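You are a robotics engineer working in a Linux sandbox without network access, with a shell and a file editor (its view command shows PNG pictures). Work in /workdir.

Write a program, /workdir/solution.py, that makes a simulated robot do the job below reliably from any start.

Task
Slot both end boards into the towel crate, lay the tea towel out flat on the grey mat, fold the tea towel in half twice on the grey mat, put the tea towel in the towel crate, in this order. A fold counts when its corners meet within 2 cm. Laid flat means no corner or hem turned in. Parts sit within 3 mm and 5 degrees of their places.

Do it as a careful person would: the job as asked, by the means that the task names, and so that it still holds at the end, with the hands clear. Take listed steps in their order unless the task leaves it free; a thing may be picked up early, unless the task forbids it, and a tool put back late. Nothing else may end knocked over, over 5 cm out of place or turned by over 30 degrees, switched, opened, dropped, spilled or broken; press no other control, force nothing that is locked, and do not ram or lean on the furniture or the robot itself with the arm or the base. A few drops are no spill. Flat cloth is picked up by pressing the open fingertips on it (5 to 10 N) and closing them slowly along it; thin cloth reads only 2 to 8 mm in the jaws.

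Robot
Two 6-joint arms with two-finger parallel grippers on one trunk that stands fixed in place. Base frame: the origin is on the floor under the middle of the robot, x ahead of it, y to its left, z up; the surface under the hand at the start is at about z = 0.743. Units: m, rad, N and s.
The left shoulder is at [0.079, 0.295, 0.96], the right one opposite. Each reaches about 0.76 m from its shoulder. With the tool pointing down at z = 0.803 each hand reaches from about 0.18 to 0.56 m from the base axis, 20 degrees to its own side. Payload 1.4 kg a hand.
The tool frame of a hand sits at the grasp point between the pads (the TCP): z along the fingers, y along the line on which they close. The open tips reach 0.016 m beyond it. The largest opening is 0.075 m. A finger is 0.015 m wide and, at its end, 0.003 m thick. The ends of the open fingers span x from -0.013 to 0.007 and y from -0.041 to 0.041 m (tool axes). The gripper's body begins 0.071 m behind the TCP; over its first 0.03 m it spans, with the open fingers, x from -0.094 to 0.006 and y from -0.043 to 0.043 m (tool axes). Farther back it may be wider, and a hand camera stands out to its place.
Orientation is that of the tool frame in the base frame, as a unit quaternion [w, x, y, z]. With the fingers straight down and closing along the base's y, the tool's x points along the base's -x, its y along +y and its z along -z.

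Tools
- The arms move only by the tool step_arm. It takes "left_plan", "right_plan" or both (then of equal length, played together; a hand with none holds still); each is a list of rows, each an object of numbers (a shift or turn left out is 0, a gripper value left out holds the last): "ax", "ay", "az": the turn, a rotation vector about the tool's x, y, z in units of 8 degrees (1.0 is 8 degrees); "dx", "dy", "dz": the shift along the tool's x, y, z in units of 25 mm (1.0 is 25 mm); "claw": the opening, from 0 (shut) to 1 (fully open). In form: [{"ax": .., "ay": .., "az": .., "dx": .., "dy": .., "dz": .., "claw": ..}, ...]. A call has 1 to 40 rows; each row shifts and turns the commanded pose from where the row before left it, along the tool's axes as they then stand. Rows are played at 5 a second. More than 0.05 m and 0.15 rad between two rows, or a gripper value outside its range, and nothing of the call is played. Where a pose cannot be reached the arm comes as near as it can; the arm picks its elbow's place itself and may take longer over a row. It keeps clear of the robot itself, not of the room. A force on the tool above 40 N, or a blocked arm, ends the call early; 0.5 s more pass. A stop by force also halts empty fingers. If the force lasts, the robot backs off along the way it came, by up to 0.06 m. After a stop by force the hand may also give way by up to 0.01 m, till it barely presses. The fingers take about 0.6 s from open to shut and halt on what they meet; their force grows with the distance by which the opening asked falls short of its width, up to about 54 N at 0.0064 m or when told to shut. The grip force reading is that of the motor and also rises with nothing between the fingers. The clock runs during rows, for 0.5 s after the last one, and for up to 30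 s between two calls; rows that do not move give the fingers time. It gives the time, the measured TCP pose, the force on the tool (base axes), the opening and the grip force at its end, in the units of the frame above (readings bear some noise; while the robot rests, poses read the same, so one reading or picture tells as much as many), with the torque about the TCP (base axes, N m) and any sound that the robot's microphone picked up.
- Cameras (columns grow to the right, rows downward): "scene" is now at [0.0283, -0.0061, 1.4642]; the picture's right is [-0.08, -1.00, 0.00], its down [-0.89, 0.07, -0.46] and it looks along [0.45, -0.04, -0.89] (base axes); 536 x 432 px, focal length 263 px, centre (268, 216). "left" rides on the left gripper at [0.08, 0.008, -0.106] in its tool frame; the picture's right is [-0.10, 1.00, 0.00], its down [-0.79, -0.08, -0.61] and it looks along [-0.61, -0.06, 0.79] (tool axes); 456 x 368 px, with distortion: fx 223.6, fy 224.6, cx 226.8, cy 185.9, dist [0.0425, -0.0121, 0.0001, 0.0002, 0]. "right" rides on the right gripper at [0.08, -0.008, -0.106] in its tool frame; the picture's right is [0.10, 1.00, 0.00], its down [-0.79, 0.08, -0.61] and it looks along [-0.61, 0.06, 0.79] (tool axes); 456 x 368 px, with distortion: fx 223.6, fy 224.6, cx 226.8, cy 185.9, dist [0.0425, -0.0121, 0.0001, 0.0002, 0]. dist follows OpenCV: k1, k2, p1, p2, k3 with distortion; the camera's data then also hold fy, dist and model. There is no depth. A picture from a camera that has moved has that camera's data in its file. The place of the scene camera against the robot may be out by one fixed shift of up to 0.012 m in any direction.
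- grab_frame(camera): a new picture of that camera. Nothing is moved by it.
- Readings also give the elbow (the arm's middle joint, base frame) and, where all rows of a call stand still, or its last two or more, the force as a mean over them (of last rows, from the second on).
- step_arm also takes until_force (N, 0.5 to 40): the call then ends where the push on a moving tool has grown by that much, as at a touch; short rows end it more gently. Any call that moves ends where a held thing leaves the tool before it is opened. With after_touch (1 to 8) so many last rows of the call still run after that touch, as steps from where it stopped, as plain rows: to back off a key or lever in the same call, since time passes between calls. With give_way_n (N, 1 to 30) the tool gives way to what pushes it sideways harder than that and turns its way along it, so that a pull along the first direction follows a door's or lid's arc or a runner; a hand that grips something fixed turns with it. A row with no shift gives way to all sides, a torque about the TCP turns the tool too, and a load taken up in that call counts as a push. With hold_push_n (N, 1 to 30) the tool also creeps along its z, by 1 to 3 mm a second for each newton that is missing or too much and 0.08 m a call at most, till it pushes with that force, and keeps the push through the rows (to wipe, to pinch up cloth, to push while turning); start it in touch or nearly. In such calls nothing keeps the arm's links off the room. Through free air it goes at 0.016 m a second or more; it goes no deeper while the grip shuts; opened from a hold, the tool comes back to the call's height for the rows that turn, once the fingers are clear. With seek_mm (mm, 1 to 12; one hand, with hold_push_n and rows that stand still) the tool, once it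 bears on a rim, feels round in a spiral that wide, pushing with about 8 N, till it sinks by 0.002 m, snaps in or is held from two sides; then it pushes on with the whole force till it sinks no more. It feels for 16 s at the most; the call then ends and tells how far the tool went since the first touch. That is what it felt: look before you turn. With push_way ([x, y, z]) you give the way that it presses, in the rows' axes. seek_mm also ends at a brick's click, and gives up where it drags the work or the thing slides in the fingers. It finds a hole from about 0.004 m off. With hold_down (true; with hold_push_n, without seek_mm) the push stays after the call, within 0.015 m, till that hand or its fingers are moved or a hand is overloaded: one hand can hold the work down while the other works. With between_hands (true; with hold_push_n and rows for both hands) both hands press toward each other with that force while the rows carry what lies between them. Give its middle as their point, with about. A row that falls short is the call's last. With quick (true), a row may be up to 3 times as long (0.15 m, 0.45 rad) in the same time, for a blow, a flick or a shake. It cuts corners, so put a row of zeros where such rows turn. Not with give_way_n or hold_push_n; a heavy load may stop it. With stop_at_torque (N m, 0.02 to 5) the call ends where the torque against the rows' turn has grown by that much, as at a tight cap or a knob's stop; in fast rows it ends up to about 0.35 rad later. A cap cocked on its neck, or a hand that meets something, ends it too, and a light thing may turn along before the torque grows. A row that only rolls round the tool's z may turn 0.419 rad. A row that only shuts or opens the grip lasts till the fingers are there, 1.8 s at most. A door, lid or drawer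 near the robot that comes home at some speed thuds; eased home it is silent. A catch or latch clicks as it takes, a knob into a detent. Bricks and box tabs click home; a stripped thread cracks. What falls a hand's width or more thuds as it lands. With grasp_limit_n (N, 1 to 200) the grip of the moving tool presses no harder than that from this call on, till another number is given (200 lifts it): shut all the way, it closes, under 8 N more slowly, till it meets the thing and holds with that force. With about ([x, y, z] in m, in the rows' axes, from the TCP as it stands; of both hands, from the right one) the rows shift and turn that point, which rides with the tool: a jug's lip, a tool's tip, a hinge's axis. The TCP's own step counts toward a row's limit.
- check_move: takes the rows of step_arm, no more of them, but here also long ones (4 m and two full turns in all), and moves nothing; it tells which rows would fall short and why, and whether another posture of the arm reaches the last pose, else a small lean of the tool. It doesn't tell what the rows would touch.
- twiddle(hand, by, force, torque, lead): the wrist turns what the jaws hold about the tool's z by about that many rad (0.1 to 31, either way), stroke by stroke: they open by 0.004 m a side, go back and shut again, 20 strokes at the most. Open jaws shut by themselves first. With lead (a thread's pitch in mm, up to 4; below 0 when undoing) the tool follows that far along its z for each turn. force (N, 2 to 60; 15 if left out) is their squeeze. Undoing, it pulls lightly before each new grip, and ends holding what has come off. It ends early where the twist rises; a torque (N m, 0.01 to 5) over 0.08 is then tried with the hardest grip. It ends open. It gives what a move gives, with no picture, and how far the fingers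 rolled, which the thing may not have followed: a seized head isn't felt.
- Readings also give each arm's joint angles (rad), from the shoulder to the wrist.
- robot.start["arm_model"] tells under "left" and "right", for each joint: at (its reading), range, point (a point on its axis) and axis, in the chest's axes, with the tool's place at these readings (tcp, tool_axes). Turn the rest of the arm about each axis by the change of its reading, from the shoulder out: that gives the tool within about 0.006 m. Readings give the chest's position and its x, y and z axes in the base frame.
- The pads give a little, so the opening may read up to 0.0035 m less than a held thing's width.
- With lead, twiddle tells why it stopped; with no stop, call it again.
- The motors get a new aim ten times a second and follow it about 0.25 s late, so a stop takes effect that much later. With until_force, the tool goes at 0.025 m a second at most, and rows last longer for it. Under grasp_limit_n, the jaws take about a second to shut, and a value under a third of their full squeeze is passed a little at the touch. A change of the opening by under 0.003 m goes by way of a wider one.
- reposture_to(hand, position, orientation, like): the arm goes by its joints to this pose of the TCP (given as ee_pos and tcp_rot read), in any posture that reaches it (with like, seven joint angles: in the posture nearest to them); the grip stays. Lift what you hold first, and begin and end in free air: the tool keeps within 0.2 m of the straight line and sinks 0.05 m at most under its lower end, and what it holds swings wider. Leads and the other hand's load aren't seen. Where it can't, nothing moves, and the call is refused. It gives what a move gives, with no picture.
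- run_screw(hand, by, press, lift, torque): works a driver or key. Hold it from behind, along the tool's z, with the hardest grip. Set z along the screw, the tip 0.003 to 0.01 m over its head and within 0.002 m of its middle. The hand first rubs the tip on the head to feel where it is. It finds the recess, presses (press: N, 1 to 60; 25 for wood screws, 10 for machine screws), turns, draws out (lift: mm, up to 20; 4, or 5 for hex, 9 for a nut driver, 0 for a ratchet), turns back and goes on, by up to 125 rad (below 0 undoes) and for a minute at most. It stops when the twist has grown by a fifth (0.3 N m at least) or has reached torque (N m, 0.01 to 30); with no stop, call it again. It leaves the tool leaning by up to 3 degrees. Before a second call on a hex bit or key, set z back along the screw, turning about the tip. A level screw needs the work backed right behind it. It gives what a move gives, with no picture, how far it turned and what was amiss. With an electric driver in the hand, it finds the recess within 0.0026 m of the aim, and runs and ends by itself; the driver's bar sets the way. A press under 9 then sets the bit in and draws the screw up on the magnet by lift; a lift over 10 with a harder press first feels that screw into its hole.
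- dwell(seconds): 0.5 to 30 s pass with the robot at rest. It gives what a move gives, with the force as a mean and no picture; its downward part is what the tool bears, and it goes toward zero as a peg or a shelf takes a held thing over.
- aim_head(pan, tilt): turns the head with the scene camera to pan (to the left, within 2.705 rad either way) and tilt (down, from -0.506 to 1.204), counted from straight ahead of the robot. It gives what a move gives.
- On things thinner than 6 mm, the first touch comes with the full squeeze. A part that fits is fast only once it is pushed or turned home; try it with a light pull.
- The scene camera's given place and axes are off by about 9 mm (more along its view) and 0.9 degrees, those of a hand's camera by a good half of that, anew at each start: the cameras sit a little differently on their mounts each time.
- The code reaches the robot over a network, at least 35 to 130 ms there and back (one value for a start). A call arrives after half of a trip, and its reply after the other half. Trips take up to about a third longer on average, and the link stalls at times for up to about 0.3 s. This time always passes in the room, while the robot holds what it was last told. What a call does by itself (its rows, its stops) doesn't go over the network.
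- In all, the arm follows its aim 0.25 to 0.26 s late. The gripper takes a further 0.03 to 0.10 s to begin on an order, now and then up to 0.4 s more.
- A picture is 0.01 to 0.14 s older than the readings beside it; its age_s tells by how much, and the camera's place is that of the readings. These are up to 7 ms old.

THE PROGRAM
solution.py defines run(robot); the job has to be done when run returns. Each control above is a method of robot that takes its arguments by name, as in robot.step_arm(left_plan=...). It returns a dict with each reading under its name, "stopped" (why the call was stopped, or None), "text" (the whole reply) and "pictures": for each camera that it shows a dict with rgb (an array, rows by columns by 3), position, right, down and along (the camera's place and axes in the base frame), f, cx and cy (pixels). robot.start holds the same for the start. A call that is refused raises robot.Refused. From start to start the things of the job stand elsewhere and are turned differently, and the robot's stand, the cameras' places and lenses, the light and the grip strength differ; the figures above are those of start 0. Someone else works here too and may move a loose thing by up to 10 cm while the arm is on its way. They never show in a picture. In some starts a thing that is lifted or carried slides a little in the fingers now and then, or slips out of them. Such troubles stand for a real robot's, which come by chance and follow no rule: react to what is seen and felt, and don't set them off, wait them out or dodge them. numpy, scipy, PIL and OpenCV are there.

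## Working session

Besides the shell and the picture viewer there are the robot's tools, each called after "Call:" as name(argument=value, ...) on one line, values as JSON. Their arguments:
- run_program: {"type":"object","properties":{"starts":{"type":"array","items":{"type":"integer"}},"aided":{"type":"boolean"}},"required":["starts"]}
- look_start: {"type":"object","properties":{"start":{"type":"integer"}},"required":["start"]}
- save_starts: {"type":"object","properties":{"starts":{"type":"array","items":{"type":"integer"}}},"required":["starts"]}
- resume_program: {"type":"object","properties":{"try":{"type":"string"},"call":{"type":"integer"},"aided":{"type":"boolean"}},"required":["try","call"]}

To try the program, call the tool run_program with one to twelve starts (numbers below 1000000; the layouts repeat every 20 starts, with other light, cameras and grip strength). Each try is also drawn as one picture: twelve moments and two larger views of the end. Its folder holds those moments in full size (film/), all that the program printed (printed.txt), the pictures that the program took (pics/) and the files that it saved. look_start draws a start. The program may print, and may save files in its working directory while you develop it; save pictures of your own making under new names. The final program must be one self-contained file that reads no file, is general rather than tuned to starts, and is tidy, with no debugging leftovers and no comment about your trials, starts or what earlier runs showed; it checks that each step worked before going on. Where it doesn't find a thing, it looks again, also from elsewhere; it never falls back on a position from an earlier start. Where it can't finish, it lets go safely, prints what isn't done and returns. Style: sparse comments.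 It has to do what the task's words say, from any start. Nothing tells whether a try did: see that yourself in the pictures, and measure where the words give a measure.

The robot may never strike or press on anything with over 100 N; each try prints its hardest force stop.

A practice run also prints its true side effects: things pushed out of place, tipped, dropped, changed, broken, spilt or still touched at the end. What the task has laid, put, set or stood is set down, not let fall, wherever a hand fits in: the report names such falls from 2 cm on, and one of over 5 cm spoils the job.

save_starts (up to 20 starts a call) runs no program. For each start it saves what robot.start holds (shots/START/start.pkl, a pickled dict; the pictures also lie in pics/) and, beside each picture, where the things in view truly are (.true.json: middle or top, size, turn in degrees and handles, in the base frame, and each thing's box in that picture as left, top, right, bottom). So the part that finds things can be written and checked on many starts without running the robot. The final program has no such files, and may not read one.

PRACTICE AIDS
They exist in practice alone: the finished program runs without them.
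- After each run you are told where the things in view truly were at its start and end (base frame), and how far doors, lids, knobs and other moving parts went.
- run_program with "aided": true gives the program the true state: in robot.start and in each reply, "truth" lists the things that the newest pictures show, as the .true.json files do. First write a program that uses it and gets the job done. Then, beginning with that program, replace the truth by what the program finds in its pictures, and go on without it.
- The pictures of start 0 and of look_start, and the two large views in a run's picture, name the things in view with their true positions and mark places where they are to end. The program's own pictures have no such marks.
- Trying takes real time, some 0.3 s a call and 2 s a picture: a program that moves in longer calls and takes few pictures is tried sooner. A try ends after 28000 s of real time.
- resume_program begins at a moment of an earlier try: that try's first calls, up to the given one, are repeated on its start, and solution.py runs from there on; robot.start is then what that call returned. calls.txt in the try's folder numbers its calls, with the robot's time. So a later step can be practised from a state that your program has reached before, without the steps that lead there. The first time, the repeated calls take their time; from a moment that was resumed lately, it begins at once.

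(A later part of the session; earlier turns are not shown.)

```bash
cd /workdir; ls; wc -l src/*.py; cat src/i_job.py
```

```text
__pycache__
allp.sh
allp2.sh
build.py
calls.py
cr.py
ed.py
fake.py
final.py
final_v1.py
fp.py
last.sh
lib.py
lk.sh
mk
mkall
mkres
pics
py
replay.py
runs
sh.py
shots
solution.py
src
src_040
src_043
src_051
src_066
src_091
src_093
src_098
src_099
src_v1
start0
tc.py
tc.sh
tipcr.py
tmp
tools.py
viz.py
   271 src/a_core.py
   206 src/b_motion.py
   165 src/c_edges.py
   343 src/d_world.py
   346 src/e_boards.py
   177 src/e_outline.py
   408 src/f_cloth.py
   200 src/g_spread.py
    70 src/h_fold.py
   197 src/i_job.py
    85 src/z_dev.py
  2468 total


# ---------------------------------------------------------------- the job

STEPS = ("slot both end boards into the crate", "lay the towel out flat", "fold it once", "fold it twice", "put it in the crate")
MISHAPS = (Failed, ValueError, IndexError, cv2.error)  # a picture that shows too little also fails in the arithmetic


class Laundry:
    """Takes the towel through its steps, and goes back to an earlier one where a look shows that it must."""

    def __init__(self, world, joiner=None):
        self.world, self.body, self.hands = world, world.body, Hands(world)
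        self.spreader, self.folder = Spreader(self.hands), Folder(self.hands)
        self.done, self.mishaps, self.near_misses, self.lenience = 0, 0, 0, 0
        self.pattern, self.bottom = None, None

    def look(self):
        self.body.park()
        view, frames = self.world.overview(), dict(self.world.frames)
        if not self.world.crate_stays(view):
            with contextlib.suppress(Unseen):
                frames = self.world.follow_crate(view)
            self.world.frames = frames
        return view

    def sheet(self, view, layers):
        return Sheet(self.hands.outline(view, MAT_Z + 0.002 * layers))

    def on_mat(self, sheet, slack):
        return self.world.within("mat", sheet.outline.rim, MAT / 2 + slack).all()

    def flat(self, sheet):
        """Whether the towel lies across the mat with all its hems and corners out."""
        note('look', '%.2f' % sheet.share, towel_truth(self.world)[1], [round(k.quality, 1) for k in sheet.corners], mm(sheet.lengths.T.ravel()), 'dent', mm(sheet.dent()))
        self.near_misses += sheet.share > 0.98
        slack = np.clip(self.near_misses - 6, 0, 10)
        if sheet.share < 1.006 - 0.002 * slack or sheet.dent() > 0.008 + 0.0004 * slack:
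            return False
        if sheet.square < 0.1 or sheet.axes[0, 1] < 0.95 or not self.on_mat(sheet, 0.007):
            return False
        self.pattern = Pattern(sheet)
        found = [self.pattern.find(sheet, place, place) for place in PLACES]
        note('flaws', [(mm(norm(sheet.corner(place).point - own)), round(float(score), 2)) for place, (own, score) in zip(PLACES, found)])
        return all(norm(sheet.corner(place).point - own) < 0.012 and score > 0.88 - 0.003 * slack
                   for place, (own, score) in zip(PLACES, found))

    def even(self, strip):
        """Whether the halves of a strip cover each other: where the lower falls short, the strip is too broad or a corner blunt."""
        slack = 0.001 * self.lenience
        if not strip.measures(TOWEL * (1, 0.5), 0.012 + 2 * slack):
            return False
        found = [self.pattern.find(strip, place, place) for place in PLACES[:2]]
        self.bottom = [found[0][0], strip.corner(PLACES[3]).point + 0.004 * strip.axes[1]]
        dev_strip(self, strip, found)
        return all(norm(strip.corner(place).point - top) < 0.009 + slack and strip.breadth(place[0]) < TOWEL[1] / 2 + 0.0105 + slack
                   and score > 0.935 - 0.02 * self.lenience and strip.corner(place).quality > 0.5 - 0.15 * self.lenience
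                   for place, (top, score) in zip(PLACES, found))

    def misfit(self, bundle, bottom):
        """The widest gap between a bundle's corners, with the place and shift of a stroke that narrows it."""
        if (np.abs(bundle.size - TOWEL / 2) > 0.045).any() or bundle.axes[0, 1] < 0.8:
            return np.inf, None, None
        gaps, strokes = [0.0 if bottom else bundle.size[1] - TOWEL[1] / 2 - 0.003], []
        for number, (place, spot) in enumerate(zip(PLACES[::3], np.array([(-1, -1), (-1, 0)]))):
            (top, score), outmost = self.pattern.find(bundle, place, spot, -1), bundle.outmost(place * (1, 0.5))
            below = at(bottom[number], top[2]) if bottom else outmost
            dev_bundle(self, bundle, number, top, score, outmost, below)
            gaps += [norm(a - b) if score > 0.8 else np.inf for a, b in itertools.combinations((top, outmost, below), 2)]
            strokes.append((top - 0.04 * place @ bundle.axes, below - top))
        at_corners, at_crease = (norm(shift) for _, shift in strokes)
        return max(gaps), *strokes[int(at_crease > min(at_corners, 0.013 if bottom else 1))]

    def in_crate(self, view):
        rim = self.hands.outline(view, TABLE_Z + CRATE[2]).rim
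        note('in crate', mm(np.abs(apply(inverse(self.world.frames["crate"]), rim)).max(0, initial=0)[:2] - (SLOT_X, CRATE[1] / 2)))
        return len(rim) > 0 and self.world.within("crate", rim, (SLOT_X + 0.005, CRATE[1] / 2)).all()

    def evened(self, seen, enough):
        """Strokes a bundle's top layer till its corners meet and pats them down; returns whether they do meet."""
        for strokes in range(5):
            bundle = seen()
            widest, place, shift = self.misfit(bundle, self.bottom)
            if self.bottom and strokes == 0 and widest < np.inf:
                self.folder.allow_for(shift[1])
            if widest < enough + 0.001 * strokes or widest > 0.06 or norm(shift) < 0.006 or strokes == 4:
                break
            self.hands.stroke(place, shift)
        if widest > 0.03:
            return False
        corner = bundle.corner(PLACES[0])
        self.hands.pat({nearer_hand(corner.point): corner}, 0.028)
        return self.misfit(seen(), self.bottom)[0] < 0.018

    def evened_on_mat(self):
        return self.evened(lambda: self.sheet(self.look(), 4), 0.015)

    def evened_in_crate(self, centre):
        def seen():
            above = self.hands.look_down("right", centre + (0.03, 0.05, 0))
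            return Sheet(Outline(Chart(above, MAT_Z + 0.012, centre, 0.36, 0.001)))

        return self.evened(seen, 0.008)

    def advance(self):
        """Does the next thing that is due; True once the folded towel lies in the crate."""
        view = self.look()
        dev_state(self, view)
        sheet = self.sheet(view, max(2 * self.done, 1))
        if self.done == 0 and self.flat(sheet):
            dev_flat(self, sheet)
            self.done, self.near_misses, self.spreader = 1, self.near_misses // 2, Spreader(self.hands)
            self.folder.fold(sheet)
        elif self.done == 0:
            self.spreader.improve(sheet)
        elif self.done < 3 and sheet.measures(TOWEL * (1, 0.5), 0.06):
            self.from_strip(sheet)
        elif self.done == 1:
            self.done = 0
        elif self.on_mat(sheet, 0.03):
            self.from_bundle()
        elif self.done == 3 and self.in_crate(view) and self.evened_in_crate(sheet.centre) and dev_done(self):
            return True
        else:
            self.undo()
        self.mishaps = 0
        return False

    def from_strip(self, strip):
        if self.even(strip):
            self.done = 2
            self.folder.fold_again(strip)
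        else:
            note('OPEN STRIP')
            self.done, self.lenience = 0, min(self.lenience + 1, 4)
            self.spreader.open_strip(strip)

    def from_bundle(self):
        if self.evened_on_mat():
            self.done, self.bottom = 3, None
            self.folder.stow(self.sheet(self.look(), 4))
        else:
            self.undo()

    def undo(self):
        self.done, sheet = 0, self.sheet(self.look(), 4)
        note('UNDO')
        if sheet.measures(TOWEL / 2, 0.05):
            self.spreader.open_up(sheet.outline, self.pattern.find(sheet, PLACES[0], PLACES[2], -1)[0])

    def put_down(self):
        self.mishaps += 1
        if self.mishaps > 2:
            self.done = 0
        self.spreader.put_down()


def recover(worker, mishap):
    for _ in range(2):
        with contextlib.suppress(*MISHAPS):
            worker.put_down()
            if isinstance(mishap, Unseen):
                worker.world.look_from_elsewhere()
            return
        note('failed again')
    worker.body.lower_and_open()


def persist(worker, rounds):
    """Lets a worker advance till its part is done; after a mishap it puts down what it holds and looks anew."""
    for _ in range(rounds):
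        if SPY.time > DEV_STOP: break
        try:
            if worker.advance():
                return True
        except MISHAPS as mishap:
            note('failed', mishap if isinstance(mishap, Failed) else _tb.format_exc()[-500:])
            recover(worker, mishap)
    return False


def run(robot):
    body, done = Body(robot), 0
    world = World(body)
    try:
        world.survey()
        world.calibrate()
        if persist(Joiner(world), 16):
            note('BOARDS')
            laundry = Laundry(world)
            done = len(STEPS) if persist(laundry, 150) else 1 + laundry.done
        body.park()
    except (*MISHAPS, robot.Refused) as mishap:
        body.lower_and_open()
        print(f"Stopped: {mishap}")
    print("Done." if done == len(STEPS) else "Not done: " + "; ".join(STEPS[done:]))
    dev_end(world, None)
```

```bash
cd /workdir; cat tmp/x21.py; cat mkres; cat mkall; grep -n "PAT" src/*.py; grep -n "def pat" -A32 src/b_motion.py src/f_cloth.py src/g_spread.py | head -150
```

```text
PAT=0.02
def run(robot):
    global PAT
    b,w=resumed(robot); La=Laundry(w); H=La.hands; S=La.spreader
    def look():
        sh=La.sheet(La.look(),1); r=La.flat(sh); print('!',[l for l in _LINES if ' look ' in l][-1],r,mm(towel_truth(w)[0])); return sh
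    sh=look()
    for PAT in (0.02,0.012):
        S.pat_corners(sh); sh=look()
#!/usr/bin/env python3
# usage: mkres tmp/xN.py run:call ...   (embeds the calibrations of those moments)
import sys,pickle,subprocess,numpy as np
def L(x):
    if isinstance(x,dict): return {k:L(v) for k,v in x.items()}
    if isinstance(x,(tuple,list)): return [L(v) for v in x]
    return x.tolist() if isinstance(x,np.ndarray) else x
out=[]
for a in sys.argv[2:]:
    r,n=a.split(':'); n=int(n); C=pickle.load(open(f'runs/{r}/cals.pkl','rb')); log=pickle.load(open(f'runs/{r}/log.pkl','rb'))
    st=[o for _,_,o in log[:n+1] if 'left_ee_pos' in o][-1]
    out.append((st['time'],L(C[n]),{k:L(v) for k,v in st.items() if k not in('pictures','truth','text','arm_model')}))
open('tmp/_res.py','w').write('\n_RES='+repr(out)+'''
def resumed(robot):
    st=robot.dwell(seconds=.5)
    for k,v in st.items(): robot.start.setdefault(k,v)
    _,c,_=min(_RES,key=lambda r:abs(r[0]-st['time']))
    b=Body(robot); b.state=st; w=World(b); restore(w,c); return b,w
''')
subprocess.run(['./mkall','tmp/_res.py',sys.argv[1]])
#!/bin/bash
cd /workdir; ./mk $(ls src/[e-w]_*.py) "$@"
src/e_outline.py:146:    STEP, PATCH, REACH = 0.001, 0.046, (-0.008, 0.05)
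src/e_outline.py:163:        spots = spot * TOWEL / 2 - facing * np.outer(np.arange(0.004, self.PATCH, self.STEP), place)
src/e_outline.py:166:        depths = np.arange(self.REACH[0], self.REACH[1] + self.PATCH, self.STEP)
src/g_spread.py:168:            self.hands.pat(dict(zip(HANDS, map(sheet.corner, hem))), PAT)
src/f_cloth.py:140:    def paths(self, stops):
src/f_cloth.py-141-        stops = [self.spaced(tools) for tools in stops]
src/f_cloth.py-142-        return {hand: [tools[hand] for tools in stops] for hand in stops[0]}
src/f_cloth.py-143-
src/f_cloth.py-144-    def posed(self, hand, holds):
src/f_cloth.py-145-        """The ways in which the hand can take these holds."""
src/f_cloth.py-146-        arm, drift, able = self.body.arms[hand], self.body.drift[hand], []
src/f_cloth.py-147-        for hold, side, lean in itertools.product(holds, (-1, 1), np.radians(range(-20, 41, 5))):
src/f_cloth.py-148-            option = copy.copy(hold)
src/f_cloth.py-149-            option.sides, option.rotation = (side,), downward(heading(hold.inward) + side * np.pi / 2, lean)
src/f_cloth.py-150-            if side not in hold.sides or arm.room(option.pose()) < 0:
src/f_cloth.py-151-                continue
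src/f_cloth.py-152-            told = drift.told(option.pose())
src/f_cloth.py-153-            reach = min(arm.room(shifted(told, UP * 0.04)), arm.room(drift.told(shifted(option.pose(0, 0.02), hold.sweep))))
src/f_cloth.py-154-            if reach < 0.04:
src/f_cloth.py-155-                continue
src/f_cloth.py-156-            room = min(min(arm.off_trunk(shifted(told, on - UP * 0.015), hold.width),
src/f_cloth.py-157-                           self.world.off_things(shifted(option.pose(), on), hold.width))
src/f_cloth.py-158-                       for on in np.unique([0 * hold.sweep, hold.sweep], axis=0))
src/f_cloth.py-159-            if room > 0.004:
src/f_cloth.py-160-                option.balls = arm.balls(option.pose(0.5), hold.width)
src/f_cloth.py-161-                option.cost += 30 * max(0.02 - room, 0) + 2 * max(0.15 - reach, 0) + 0.03 * arm.joints(told)[5] ** 2
src/f_cloth.py-162-                option.cost += hold.awkward(level(arm.bearing(hold.point)), lean)
src/f_cloth.py-163-                able.append(option)
src/f_cloth.py-164-        return able
src/f_cloth.py-165-
src/f_cloth.py-166-    def choose(self, holds):
src/f_cloth.py-167-        """The cheapest hold for each hand that keeps the arms apart, and the cost; None if there is none."""
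src/f_cloth.py-168-        able = {hand: options if options and options[0].balls is not None else self.posed(hand, options) for hand, options in holds.items()}
src/f_cloth.py-169-        if not all(able.values()):
src/f_cloth.py-170-            return None, np.inf
src/f_cloth.py-171-        balls = [np.array([hold.balls for hold in able[hand]] if hand in able else
src/f_cloth.py-172-                          [self.body.arms[hand].balls(self.body.tool(hand), self.body.width(hand))]) for hand in HANDS]
--
src/f_cloth.py:396:    def pat(self, corners, inside):
src/f_cloth.py-397-        """Wipes out toward each hand's corner, just above the cloth, and presses it down that far inside."""
src/f_cloth.py-398-        body, holds, tracks = self.body, {}, {}
src/f_cloth.py-399-        for hand, corner in corners.items():
src/f_cloth.py-400-            start = corner.point + (inside + 0.025) * corner.inward
src/f_cloth.py-401-            holds[hand] = [Touch(start, heading(corner.inward) + eighth * np.pi / 4, -0.025 * corner.inward, 0.0) for eighth in range(4)]
src/f_cloth.py-402-        holds = self.chosen(holds)
src/f_cloth.py-403-        for hand, offset in self.approach(holds).items():
src/f_cloth.py-404-            low = -body.sink(hand, 4)
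src/f_cloth.py-405-            steps = [(0, 0.007), (0.33, 0.005), (0.67, 0.005), *((1, rise) for rise in (0.004, 0, low / 2, low, low, 0, 0.02, 0.04, 0.06))]
src/f_cloth.py-406-            tracks[hand] = [(self.eased(hand, shifted(holds[hand].pose(1, rise), offset + share * holds[hand].sweep)), None)
src/f_cloth.py-407-                            for share, rise in steps]
src/f_cloth.py-408-        body.step(tracks)
--
src/g_spread.py:165:    def pat_corners(self, sheet):
src/g_spread.py-166-        """A corner that stands up would be turned in, unseen, by the folds."""
src/g_spread.py-167-        for hem in (PLACES[:2], PLACES[:1:-1]):
src/g_spread.py-168-            self.hands.pat(dict(zip(HANDS, map(sheet.corner, hem))), PAT)
src/g_spread.py-169-
src/g_spread.py-170-    def open_strip(self, strip):
src/g_spread.py-171-        """Undoes the first fold; holds well inside the corners take the upper layer alone."""
src/g_spread.py-172-        hands = self.hands
src/g_spread.py-173-        points = [strip.corner(place).point - place * (0.06, 0.058) @ strip.axes for place in PLACES[:2]]
src/g_spread.py-174-        hands.pinch(hands.chosen({hand: [Hold(point, strip.axes[0], 0.045, even=True)] for hand, point in zip(HANDS, points)}))
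src/g_spread.py-175-        self.ways.append(True)
src/g_spread.py-176-        self.drape()
src/g_spread.py-177-        hands.let_go(HANDS)
src/g_spread.py-178-
src/g_spread.py-179-    def improve(self, sheet):
src/g_spread.py-180-        """Lays a towel that is mostly open anew as long as that leads anywhere, or else begins from one corner."""
src/g_spread.py-181-        self.shares.append(sheet.share)
src/g_spread.py-182-        stuck = len(self.shares) > 9 or len(self.shares) > 4 and max(self.shares[-3:]) < 0.855
src/g_spread.py-183-        if not stuck and (sheet.share > 0.6 or sheet.lengths.max() > 0.4 and sheet.square > 0.1):
src/g_spread.py-184-            self.relay(sheet)
src/g_spread.py-185-        else:
src/g_spread.py-186-            self.open_up(sheet.outline)
src/g_spread.py-187-
src/g_spread.py-188-    def put_down(self):
src/g_spread.py-189-        """Lays whatever is held on the mat and lets go."""
src/g_spread.py-190-        hands = self.hands
src/g_spread.py-191-        held = [hand for hand in HANDS if hands.holds(hand)]
src/g_spread.py-192-        if len(held) == 1 and hands.tip(held[0])[2] > 0.8:
src/g_spread.py-193-            hand = held[0]
src/g_spread.py-194-            hands.let_go([OTHER[hand]])
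src/g_spread.py-195-            self.body.park([OTHER[hand]])
src/g_spread.py-196-            line = np.linspace((0.45, self.middle[1] - SIDE[hand] * 0.06, 1.05), (0.42, self.middle[1] + SIDE[hand] * 0.12, 0.77), 4)
src/g_spread.py-197-            hands.carry({hand: [at(hands.tip(hand), max(hands.tip(hand)[2], 0.95)), *line]}, {hand: downward()})
```

```bash
cd /workdir; cat src/f_cloth.py
```

```text
# ---------------------------------------------------------------- handling cloth

PINCH = np.array([0.0, 0.0, TIP])


def nearer_hand(point):
    return HANDS[int(point[1] < 0)]


def tips_at(point, rotation):
    return pose(point - rotation @ PINCH, rotation)


def laying(way, *stops):
    """The offsets by which hanging cloth is laid along way; a stop is how far back and how high the hands are."""
    return [UP * rise - way * back for a, b in zip(stops, stops[1:]) for back, rise in np.linspace(a, b, 4)]


def skimming(way, depth, skim, drag=0.0):
    """Laying in which the hem of cloth that hangs that deep skims the ground first, so that it trails."""
    touch = depth - 0.03
    return laying(way, (drag + touch + 0.01 + skim, touch + 0.05), (drag + touch + 0.01, touch), (drag + 0.02, 0.025), (0.0, 0.018))


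def conveying(holds, middle, across, span):
    """The holds, moved so that the line between their marks gets that middle and heading, and set that far apart."""
    left, right = (at(holds[hand].mark.point, 0) for hand in HANDS)
    motion = pose(at(middle, 0), turn(UP * wrap(across - heading(left - right)))) @ pose(-(left + right) / 2)
    slack = span - norm(holds["left"].point - holds["right"].point)
    return {hand: hold.moved(shifted(motion, SIDE[hand] * slack / 2 * level(across))) for hand, hold in holds.items()}


class Hold:
    """A pinch that ends at point: one finger comes in along inward, or both evenly. It is aimed by mark, a point of the rim."""

    push, slope, sweep = 11.0, 0.0, np.zeros(3)

    def __init__(self, point, inward, width, mark=None, cost=0.0, even=False):
        self.point, self.inward, self.width, self.mark, self.cost = at(point, MAT_Z), inward, width, mark, cost
        self.even, self.sides, self.rotation, self.balls = even, (-1, 1), None, None

    def moved(self, motion):
        hold = copy.copy(self)
        hold.point, hold.inward, hold.rotation = apply(motion, self.point), motion[:3, :3] @ self.inward, motion[:3, :3] @ self.rotation
        hold.mark, hold.balls, hold.cost = None, None, 0.0
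        return hold

    def tilted(self, angle):
        return turn(angle * np.cross(self.inward, UP)) @ self.rotation

    def tilt(self, opened):
        return self.slope * opened

    def awkward(self, _outward, lean):
        return (lean - 0.1) ** 2

    def pose(self, opened=1.0, rise=0.0, outward=0.0):
        rotation = self.tilted(self.tilt(opened))
        lift = rise + np.abs(rotation[2, :2]) @ (0.007, opened * self.width / 2)
        return tips_at(self.point - self.inward * (outward + (0 if self.even else opened * self.width / 2)) + UP * lift, rotation)


class Scoop(Hold):
    """A pinch of all layers at an edge: the outer finger slides in on the ground, and the hand tilts to keep it there."""

    PLEAT, pile = 0.054, 0.0044

    def __init__(self, mark, depth, push, comb=0.0):
        super().__init__(mark.point + depth * mark.inward, mark.inward, depth + 0.008, mark)
        self.push, self.comb = push, comb

    def tilt(self, opened):
        return min(self.pile / (opened * self.width + 1e-6), 0.2)

    def awkward(self, outward, lean):
        return 5 * lean ** 2 + 4 * max(self.inward @ outward - 0.3, 0)


class Touch(Hold):
    """Fingertips that are set on the cloth at a point, and from there sweep on."""

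    def __init__(self, point, angle, sweep, width):
        super().__init__(point, level(angle), width, even=True)
        self.point[2], self.sweep = point[2] - 0.001, sweep


class Hands:
    """What the two hands can do with cloth."""

    def __init__(self, world):
        self.world, self.body = world, world.body

    def tip(self, hand):
        return apply(self.body.tool(hand), PINCH)

    def holds(self, hand):
        return self.body.grips(hand)

    def outline(self, view=None, z=CLOTH_Z):
        return Outline(Chart(view or self.world.overview(), z, self.world.frames["table"][:3, 3] - (0.04, 0, 0), (0.78, 1.2), 0.002))

    def close_up(self, hand, point):
        return Outline(Chart(self.world.peek(hand), CLOTH_Z, point, 0.22, 0.001))

    def look_down(self, hand, point):
        """A picture from straight above a point, with the fingers higher than the crate."""
        body = self.body
        rotations = [downward(body.arms[hand].bearing(point) + roll, -0.42) for roll in np.linspace(-1.8, 1.8, 13)]
        options = [pose(at(point, MAT_Z + 0.24) - rotation @ self.world.mount[hand][:3, 3], rotation) for rotation in rotations]
        merits = [min(body.room(hand, tool), 10 * body.off_trunk(hand, tool, OPENING), 0.2) - 0.1 * SIDE[hand] * tool[1, 2]
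                  for tool in options]
        body.travel({hand: body.in_reach(hand, options[np.argmax(merits)], PINCH)}, width=OPENING)
        return self.world.peek(hand)

    def eased(self, hand, tool):
        """A pose with the fingertips where they are, turned and leaned till the arm can take it."""
        point = apply(tool, PINCH)
        roll = wrap(heading(-tool[:3, 0]) - self.body.arms[hand].bearing(point))
        for limit in (2.1, 1.9, 1.7, 1.4):
            turned = tips_at(point, turn(UP * (np.clip(roll, -limit, limit) - roll)) @ tool[:3, :3])
            if abs(self.body.arms[hand].joints(turned)[5]) < 1.9:
                break
        return self.body.in_reach(hand, turned, PINCH)

    def spaced(self, tools):
        """Reachable poses with the fingertips where they are, the hands leaning apart as far as they must."""
        options, points = [], {hand: apply(tool, PINCH) for hand, tool in tools.items()}
        for lean in np.arange(0, min(1.0, 0.01 + 6 * min(max(point[2] - MAT_Z, 0) for point in points.values())), 0.12):
            poses = {}
            for hand, point in points.items():
                swing = np.cross(unit(points.get(OTHER[hand], point) - point), UP)
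                poses[hand] = self.eased(hand, tips_at(point, turn(lean * swing) @ tools[hand][:3, :3]))
            options.append((self.body.between_arms({hand: [tool] for hand, tool in poses.items()}), poses))
            if len(tools) < 2 or options[-1][0] > 0.022:
                break
        return max(options, key=lambda option: option[0])[1]

    def paths(self, stops):
        stops = [self.spaced(tools) for tools in stops]
        return {hand: [tools[hand] for tools in stops] for hand in stops[0]}

    def posed(self, hand, holds):
        """The ways in which the hand can take these holds."""
        arm, drift, able = self.body.arms[hand], self.body.drift[hand], []
        for hold, side, lean in itertools.product(holds, (-1, 1), np.radians(range(-20, 41, 5))):
            option = copy.copy(hold)
            option.sides, option.rotation = (side,), downward(heading(hold.inward) + side * np.pi / 2, lean)
            if side not in hold.sides or arm.room(option.pose()) < 0:
                continue
            told = drift.told(option.pose())
            reach = min(arm.room(shifted(told, UP * 0.04)), arm.room(drift.told(shifted(option.pose(0, 0.02), hold.sweep))))
            if reach < 0.04:
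                continue
            room = min(min(arm.off_trunk(shifted(told, on - UP * 0.015), hold.width),
                           self.world.off_things(shifted(option.pose(), on), hold.width))
                       for on in np.unique([0 * hold.sweep, hold.sweep], axis=0))
            if room > 0.004:
                option.balls = arm.balls(option.pose(0.5), hold.width)
                option.cost += 30 * max(0.02 - room, 0) + 2 * max(0.15 - reach, 0) + 0.03 * arm.joints(told)[5] ** 2
                option.cost += hold.awkward(level(arm.bearing(hold.point)), lean)
                able.append(option)
        return able

    def choose(self, holds):
        """The cheapest hold for each hand that keeps the arms apart, and the cost; None if there is none."""
        able = {hand: options if options and options[0].balls is not None else self.posed(hand, options) for hand, options in holds.items()}
        if not all(able.values()):
            return None, np.inf
        balls = [np.array([hold.balls for hold in able[hand]] if hand in able else
                          [self.body.arms[hand].balls(self.body.tool(hand), self.body.width(hand))]) for hand in HANDS]
        left, right = (np.array([hold.cost for hold in able[hand]] if hand in able else [0.0]) for hand in HANDS)
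        room = apart(balls[0][:, None], balls[1][None])
        cost = np.where(room > 0.012, left[:, None] + right[None] + 30 * np.maximum(0.03 - room, 0), np.inf)
        best = dict(zip(HANDS, np.unravel_index(cost.argmin(), cost.shape)))
        return ({hand: able[hand][best[hand]] for hand in able} if np.isfinite(cost.min()) else None), cost.min()

    def chosen(self, holds):
        holds, _ = self.choose(holds)
        if holds is None:
            raise Failed("the towel is out of reach")
        return holds

    def aim(self, hand, hold):
        """Sets a hold right by a look from close by."""
        outline, mark = self.close_up(hand, hold.point), hold.mark
        corners = [corner for corner in outline.corners if norm(corner.point - mark.point) < 0.025 and corner.inward @ mark.inward > 0.8]
        if mark.quality > 0 and corners:
            shift = corners[0].point - mark.point
        elif outline.clear[tuple(np.int32(outline.chart.cell(mark.point)))]:
            shift = outline.edge(outline.nearest(mark.point), mark.inward, 0.03).point - mark.point
            shift -= mark.inward * min(shift @ mark.inward + 0.012, 0)
        else:
            shift = np.zeros(3)
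        hold.point, hold.mark = hold.point + at(shift, 0), Corner(mark.point + shift, mark.inward, mark.quality)

    def approach(self, holds):
        """Brings the fingertips just over their holds; returns by how much each hand's command must be set off."""
        body = self.body
        above = self.spaced({hand: hold.pose(rise=0.05) for hand, hold in holds.items()})
        if all(gap(body.tool(hand), above[hand])[0] < 0.07 and gap(body.tool(hand), above[hand])[1] < 0.4 for hand in holds):
            body.follow({hand: [tool] for hand, tool in above.items()}, width=OPENING)
        else:
            body.travel(above, width=OPENING)
        for hand, hold in holds.items():
            if hold.mark:
                self.aim(hand, hold)
        body.follow({hand: [hold.pose(rise=0.02)] for hand, hold in holds.items()}, 0.07,
                    width={hand: hold.width for hand, hold in holds.items()})
        return {hand: -0.7 * body.astray(hand) for hand in holds}

    def pinch(self, holds, tries=3):
        """Presses the open fingertips on the cloth, shuts them and lifts a little; a hand that gets none tries wider."""
        body, tracks = self.body, {}
        for hand, offset in self.approach(holds).items():
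            hold, sink = holds[hand], body.sink(hand, holds[hand].push)
            steps = [(1, rise) for rise in (0.008, 0, -sink / 2, -sink, -sink, -sink)]
            steps += [(share, -sink) for share in (*np.linspace(1, 0, 11)[1:], 0)] + [(0, rise) for rise in (-sink / 2, 0.005, 0.02)]
            tracks[hand] = [(shifted(hold.pose(share, rise), offset), share * hold.width) for share, rise in steps]
        body.step(tracks, grasp_limit_n=200)
        note('pinch', {h: (mm(v.point[:2]), round(np.degrees(heading(v.inward))), round(v.width, 3), v.mark and round(float(v.mark.quality), 2), nearest_corner(self.world, (v.mark or v).point), body.width(h)) for h, v in holds.items()})
        missed = {hand: hold for hand, hold in holds.items() if body.width(hand) < 0.0013}
        if missed and tries > 1:
            body.jaws(dict.fromkeys(missed, 0.04))
            for hold in missed.values():
                wider = min(0.012, OPENING - hold.width)
                hold.point = hold.point + hold.inward * wider * (not hold.even) + (hold.mark or hold).inward * 0.003
                hold.width += wider
            self.pinch(missed, tries - 1)
        self.check(holds)

    def gather(self, hand, hold):
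        """Slides the outer finger in while the inner one stands: the command must run ahead of the soft arm for that."""
        body = self.body
        offset, low = self.approach({hand: hold})[hand], -body.sink(hand, hold.push)

        def play(*steps):
            track = [(shifted(hold.pose(opened, rise, -lead), offset), opened * hold.width) for opened, rise, lead in steps]
            body.step({hand: track}, grasp_limit_n=200)
            behind = (apply(hold.pose(steps[-1][0]), PINCH) - self.tip(hand)) @ hold.inward
            note('gather', np.round(steps[-1], 3), 'behind', mm(behind), mm(self.tip(hand)[2]), body.width(hand), body.force(hand))
            return behind

        lead, hold.pile = -0.003 - hold.comb, 0.001 if hold.comb else Scoop.pile
        behind = start = play(*((1, rise, lead) for rise in (0.008, 0, low, low)))
        while behind > min(start - 0.002 - hold.comb, 0.002) and lead < 0.04:
            lead += max(0.004, 0.7 * behind)
            behind = play((1, low, lead))
        hold.pile = Scoop.pile
        for stage in np.linspace(0.92, 0.3, 9).reshape(3, 3):
            lead += 0.7 * play(*((opened, low, lead) for opened in stage))
        play((0.2, low, 0.8 * lead), (0.1, low, 0.6 * lead), *[(0, low, 0.4 * lead)] * 2, (0, 0.005, 0.008), (0, 0.02, 0.008))
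        self.check([hand])

    def scoop(self, hand, hold):
        """Takes up all layers at an edge: where one stays on the ground, the rest is put back and it is tried again."""
        body = self.body
        for _ in range(4):
            self.gather(hand, hold)
            body.move(hand, self.eased(hand, hold.pose(0, 0.035, -0.01)), speed=0.08)
            outline = self.close_up(hand, hold.mark.point)
            offsets = (outline.chart.points - hold.mark.point) @ np.array([hold.inward, np.cross(UP, hold.inward)]).T
            place = (np.abs(offsets - (0.009, 0)) < (0.007, 0.015)).all(-1) & outline.chart.seen
            note('scooped', place.sum(), (place & outline.mask).sum())
            if (place & outline.mask).sum() < 0.3 * place.sum():
                return
            steps = ((0, 0.03, 0.012), (0, 0.01, 0.02), (0, 0.004, 0.025), (0.4, 0.004, 0.025), (0.4, 0.004, 0.035), (0.4, 0.03, 0.035))
            body.step({hand: [(hold.pose(*step), step[0] * hold.width) for step in steps]})
        raise Failed("a layer of the towel stays behind")

    def check(self, hands):
        for hand in hands:
            if not self.holds(hand):
                raise Failed(f"the {hand} hand holds no cloth")

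    def carry(self, lines, rotations, speed=0.18):
        """Leads the fingertips through lists of points while the hands turn evenly to their rotations."""
        body, stops = self.body, list(zip(*lines.values()))
        turns = {hand: (body.aim(hand), pose((0, 0, 0), rotations[hand])) for hand in lines}
        body.follow(self.paths([{hand: tips_at(np.array(point), blend(*turns[hand], count / len(stops))[:3, :3])
                                 for hand, point in zip(lines, points)} for count, points in enumerate(stops, 1)]), speed=speed)
        self.check(lines)

    def span(self):
        return norm(self.tip("left") - self.tip("right"))

    def swing(self, ends, rotations, speed=0.18):
        """Carries cloth to these points, rising before it travels, without stretching it between the hands."""
        starts = {hand: self.tip(hand) for hand in ends}
        first, last = (sum(points.values()) / len(points) for points in (starts, ends))
        lines = {}
        for hand in ends:
            a, b = starts[hand] - first, ends[hand] - last
            lines[hand] = [first + (last - first) * share ** np.array([1.5, 1.5, 1])
                           + np.interp(share, (0, 1), (norm(a), norm(b))) * level(heading(a) + share * wrap(heading(b) - heading(a)))
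                           for share in np.linspace(0, 1, 8)[1:]]
        self.carry(lines, rotations, speed)

    def lay(self, goals, line):
        rotations = {hand: goal.rotation for hand, goal in goals.items()}
        self.swing({hand: goal.point + line[0] + UP * 0.02 for hand, goal in goals.items()}, rotations)
        self.carry({hand: goal.point + line for hand, goal in goals.items()}, rotations, 0.12)

    def tauten(self, step=0.012):
        """Draws the hands apart till the cloth between them is taut; returns its span."""
        body, way = self.body, unit(self.tip("left") - self.tip("right"))
        for _ in range(20):
            body.step({hand: [(shifted(body.aim(hand), SIDE[hand] * step * way), None)] for hand in HANDS})
            self.check(HANDS)
            lag = (body.astray("right") - body.astray("left")) @ way
            if lag > 0.011 or self.span() > norm(TOWEL):
                break
        body.step({hand: [(shifted(body.aim(hand), -SIDE[hand] * (lag / 2 + 0.004) * way), None)] for hand in HANDS})
        note('taut', lag, self.span())
        return self.span()

    def rise(self, hands, by=0.06):
        body = self.body
        body.follow(self.paths([{hand: shifted(body.aim(hand), UP * by) for hand in hands}]), speed=0.12)

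    def let_go(self, hands):
        self.body.jaws(dict.fromkeys(hands, 0.045))
        self.rise(hands)

    def unpinch(self, holds):
        """Sets a pinched hem down, backing so that it falls outward, and draws it out taut with the outer fingers."""
        body, lead, back, out = self.body, dict.fromkeys(holds, 0.0), -0.04, 0.004

        def play(steps):
            body.step({hand: [(shifted(hold.pose(opened, rise - pressed * body.sink(hand, 5), outward + lead[hand]),
                                       (0, SIDE[hand] * 0.02 * opened, 0)), opened * hold.width)
                              for opened, rise, pressed, outward in steps] for hand, hold in holds.items()})

        for hold in holds.values():
            hold.slope = 0.14
        stops = [(0, 0.05, 0, -0.015), (0, 0.004, 0, back), (0, 0, 1, back), (1, 0, 1, back), (1, 0, 1, (back + out) / 2), (1, 0, 1, out)]
        play([step for a, b in zip(stops, stops[1:]) for step in np.linspace(a, b, 5)[1:]])
        for _ in range(3):
            lags = {hand: (self.tip(hand) - apply(hold.pose(1, 0, out), PINCH)) @ hold.inward for hand, hold in holds.items()}
            note('lags', mm(list(lags.values())), mm(self.span()))
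            if max(lags.values()) < 0.004:
                break
            lead = {hand: np.clip(lead[hand] + lag, 0, 0.035) for hand, lag in lags.items()}
            play(stops[-1:])
        body.step({hand: [(self.eased(hand, shifted(body.tool(hand), UP * rise)), None) for rise in (-0.008, 0.01, 0.025, 0.045, 0.065)]
                   for hand in holds})

    def leave_crease(self, holds, way):
        """Sets a pinched crease down and tips it over along way."""
        steps = [(0.008, 0, None), (0.004, 0, None), (0.004, 0, 0.012), (0.004, 0, 0.024), (0.006, 0, 0.024)]
        steps += [(0.009, on, None) for on in (0.01, 0.02, 0.03, 0.03)] + [(0.03, 0.03, None)]
        self.body.step({hand: [(self.eased(hand, shifted(hold.pose(0, rise), way * on)), width) for rise, on, width in steps]
                        for hand, hold in holds.items()})
        self.rise(holds, 0.045)

    def unroll(self, hand, rotation, hem, corners, pile):
        """Sets turned-over hems down, ploughs their pleat open with the rear finger and pats them flat, there and at the corner."""
        body, way = self.body, -hem.inward
        rear = -np.sign(rotation[:, 1] @ way) * np.array([0, 0.5, 0])
        back, clear, low = Scoop.PLEAT, pile + 0.004, -body.sink(hand, 2)
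        steps = [(hem.point, back, pile + rise, width) for rise, width in
                 ((0.004, 0), (0, 0), (0, 0.012), (0, 0.024), (0.001, 0.048), *[(0.004, 0.07)] * 3)]
        steps += [(hem.point, short, clear, 0.036 + 0.6 * short) for short in np.linspace(back - 0.005, 0.005, 9)]
        press = [(0.005, clear), (0.003, low), (0.003, low), (0.003, clear), (0.01, 0.035)]
        steps += [(hem.point, short, rise, 0.036) for short, rise in press]
        outward = [(0.7, 0.05, 0.035), (0.7, 0.06, clear), (0.45, 0.06, clear), (0.2, 0.052, clear)]
        outward += [(0, short, clear) for short in (0.04, 0.028, 0.016)]
        for corner in corners:
            aside = corner + 0.014 * unit(hem.point - corner)
            steps += [(aside + inside * (hem.point - aside), short, rise, 0.036) for inside, short, rise in outward]
            steps += [(aside, short, rise, 0.036) for short, rise in press]
        track = []
        for place, short, rise, width in (*steps, (aside, 0.03, 0.065, 0.036)):
            finger = PINCH + rear * width
            tool = pose(place + UP * rise - short * way - rotation @ finger, rotation)
            track.append((shifted(body.in_reach(hand, tool, finger), -0.7 * body.astray(hand)), width))
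        body.step({hand: track})

    def stroke(self, point, shift):
        """Draws the uppermost layer at a point along by shift, with the fingertips resting lightly on it."""
        body, hand = self.body, nearer_hand(point)
        hold = self.chosen({hand: [Touch(point, angle, shift, 0.015) for angle in np.arange(6) * np.pi / 6]})[hand]
        offset, low = self.approach({hand: hold})[hand], -body.sink(hand, 2)
        body.step({hand: [(shifted(hold.pose(1, rise), offset), None) for rise in (0.008, 0, low, low)]})
        start, way = self.tip(hand), unit(shift)
        lead, missing = norm(shift) + 0.004, norm(shift)
        while missing > 0.002 and lead < norm(shift) + 0.04:
            body.move(hand, self.eased(hand, shifted(hold.pose(1, low), offset + lead * way)), speed=0.05)
            missing = norm(shift) - (self.tip(hand) - start) @ way
            lead += max(missing, 0.004)
        here = body.tool(hand)
        note('stroke', hand, mm(point[:2]), mm(shift[:2]), mm(self.tip(hand) - start), mm(lead), body.force(hand))
        body.step({hand: [(self.eased(hand, shifted(here, UP * rise)), None) for rise in (low, 0.01, 0.025, 0.045, 0.06)]})

    def pat(self, corners, inside):
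        """Wipes out toward each hand's corner, just above the cloth, and presses it down that far inside."""
        body, holds, tracks = self.body, {}, {}
        for hand, corner in corners.items():
            start = corner.point + (inside + 0.025) * corner.inward
            holds[hand] = [Touch(start, heading(corner.inward) + eighth * np.pi / 4, -0.025 * corner.inward, 0.0) for eighth in range(4)]
        holds = self.chosen(holds)
        for hand, offset in self.approach(holds).items():
            low = -body.sink(hand, 4)
            steps = [(0, 0.007), (0.33, 0.005), (0.67, 0.005), *((1, rise) for rise in (0.004, 0, low / 2, low, low, 0, 0.02, 0.04, 0.06))]
            tracks[hand] = [(self.eased(hand, shifted(holds[hand].pose(1, rise), offset + share * holds[hand].sweep)), None)
                            for share, rise in steps]
        body.step(tracks)
```

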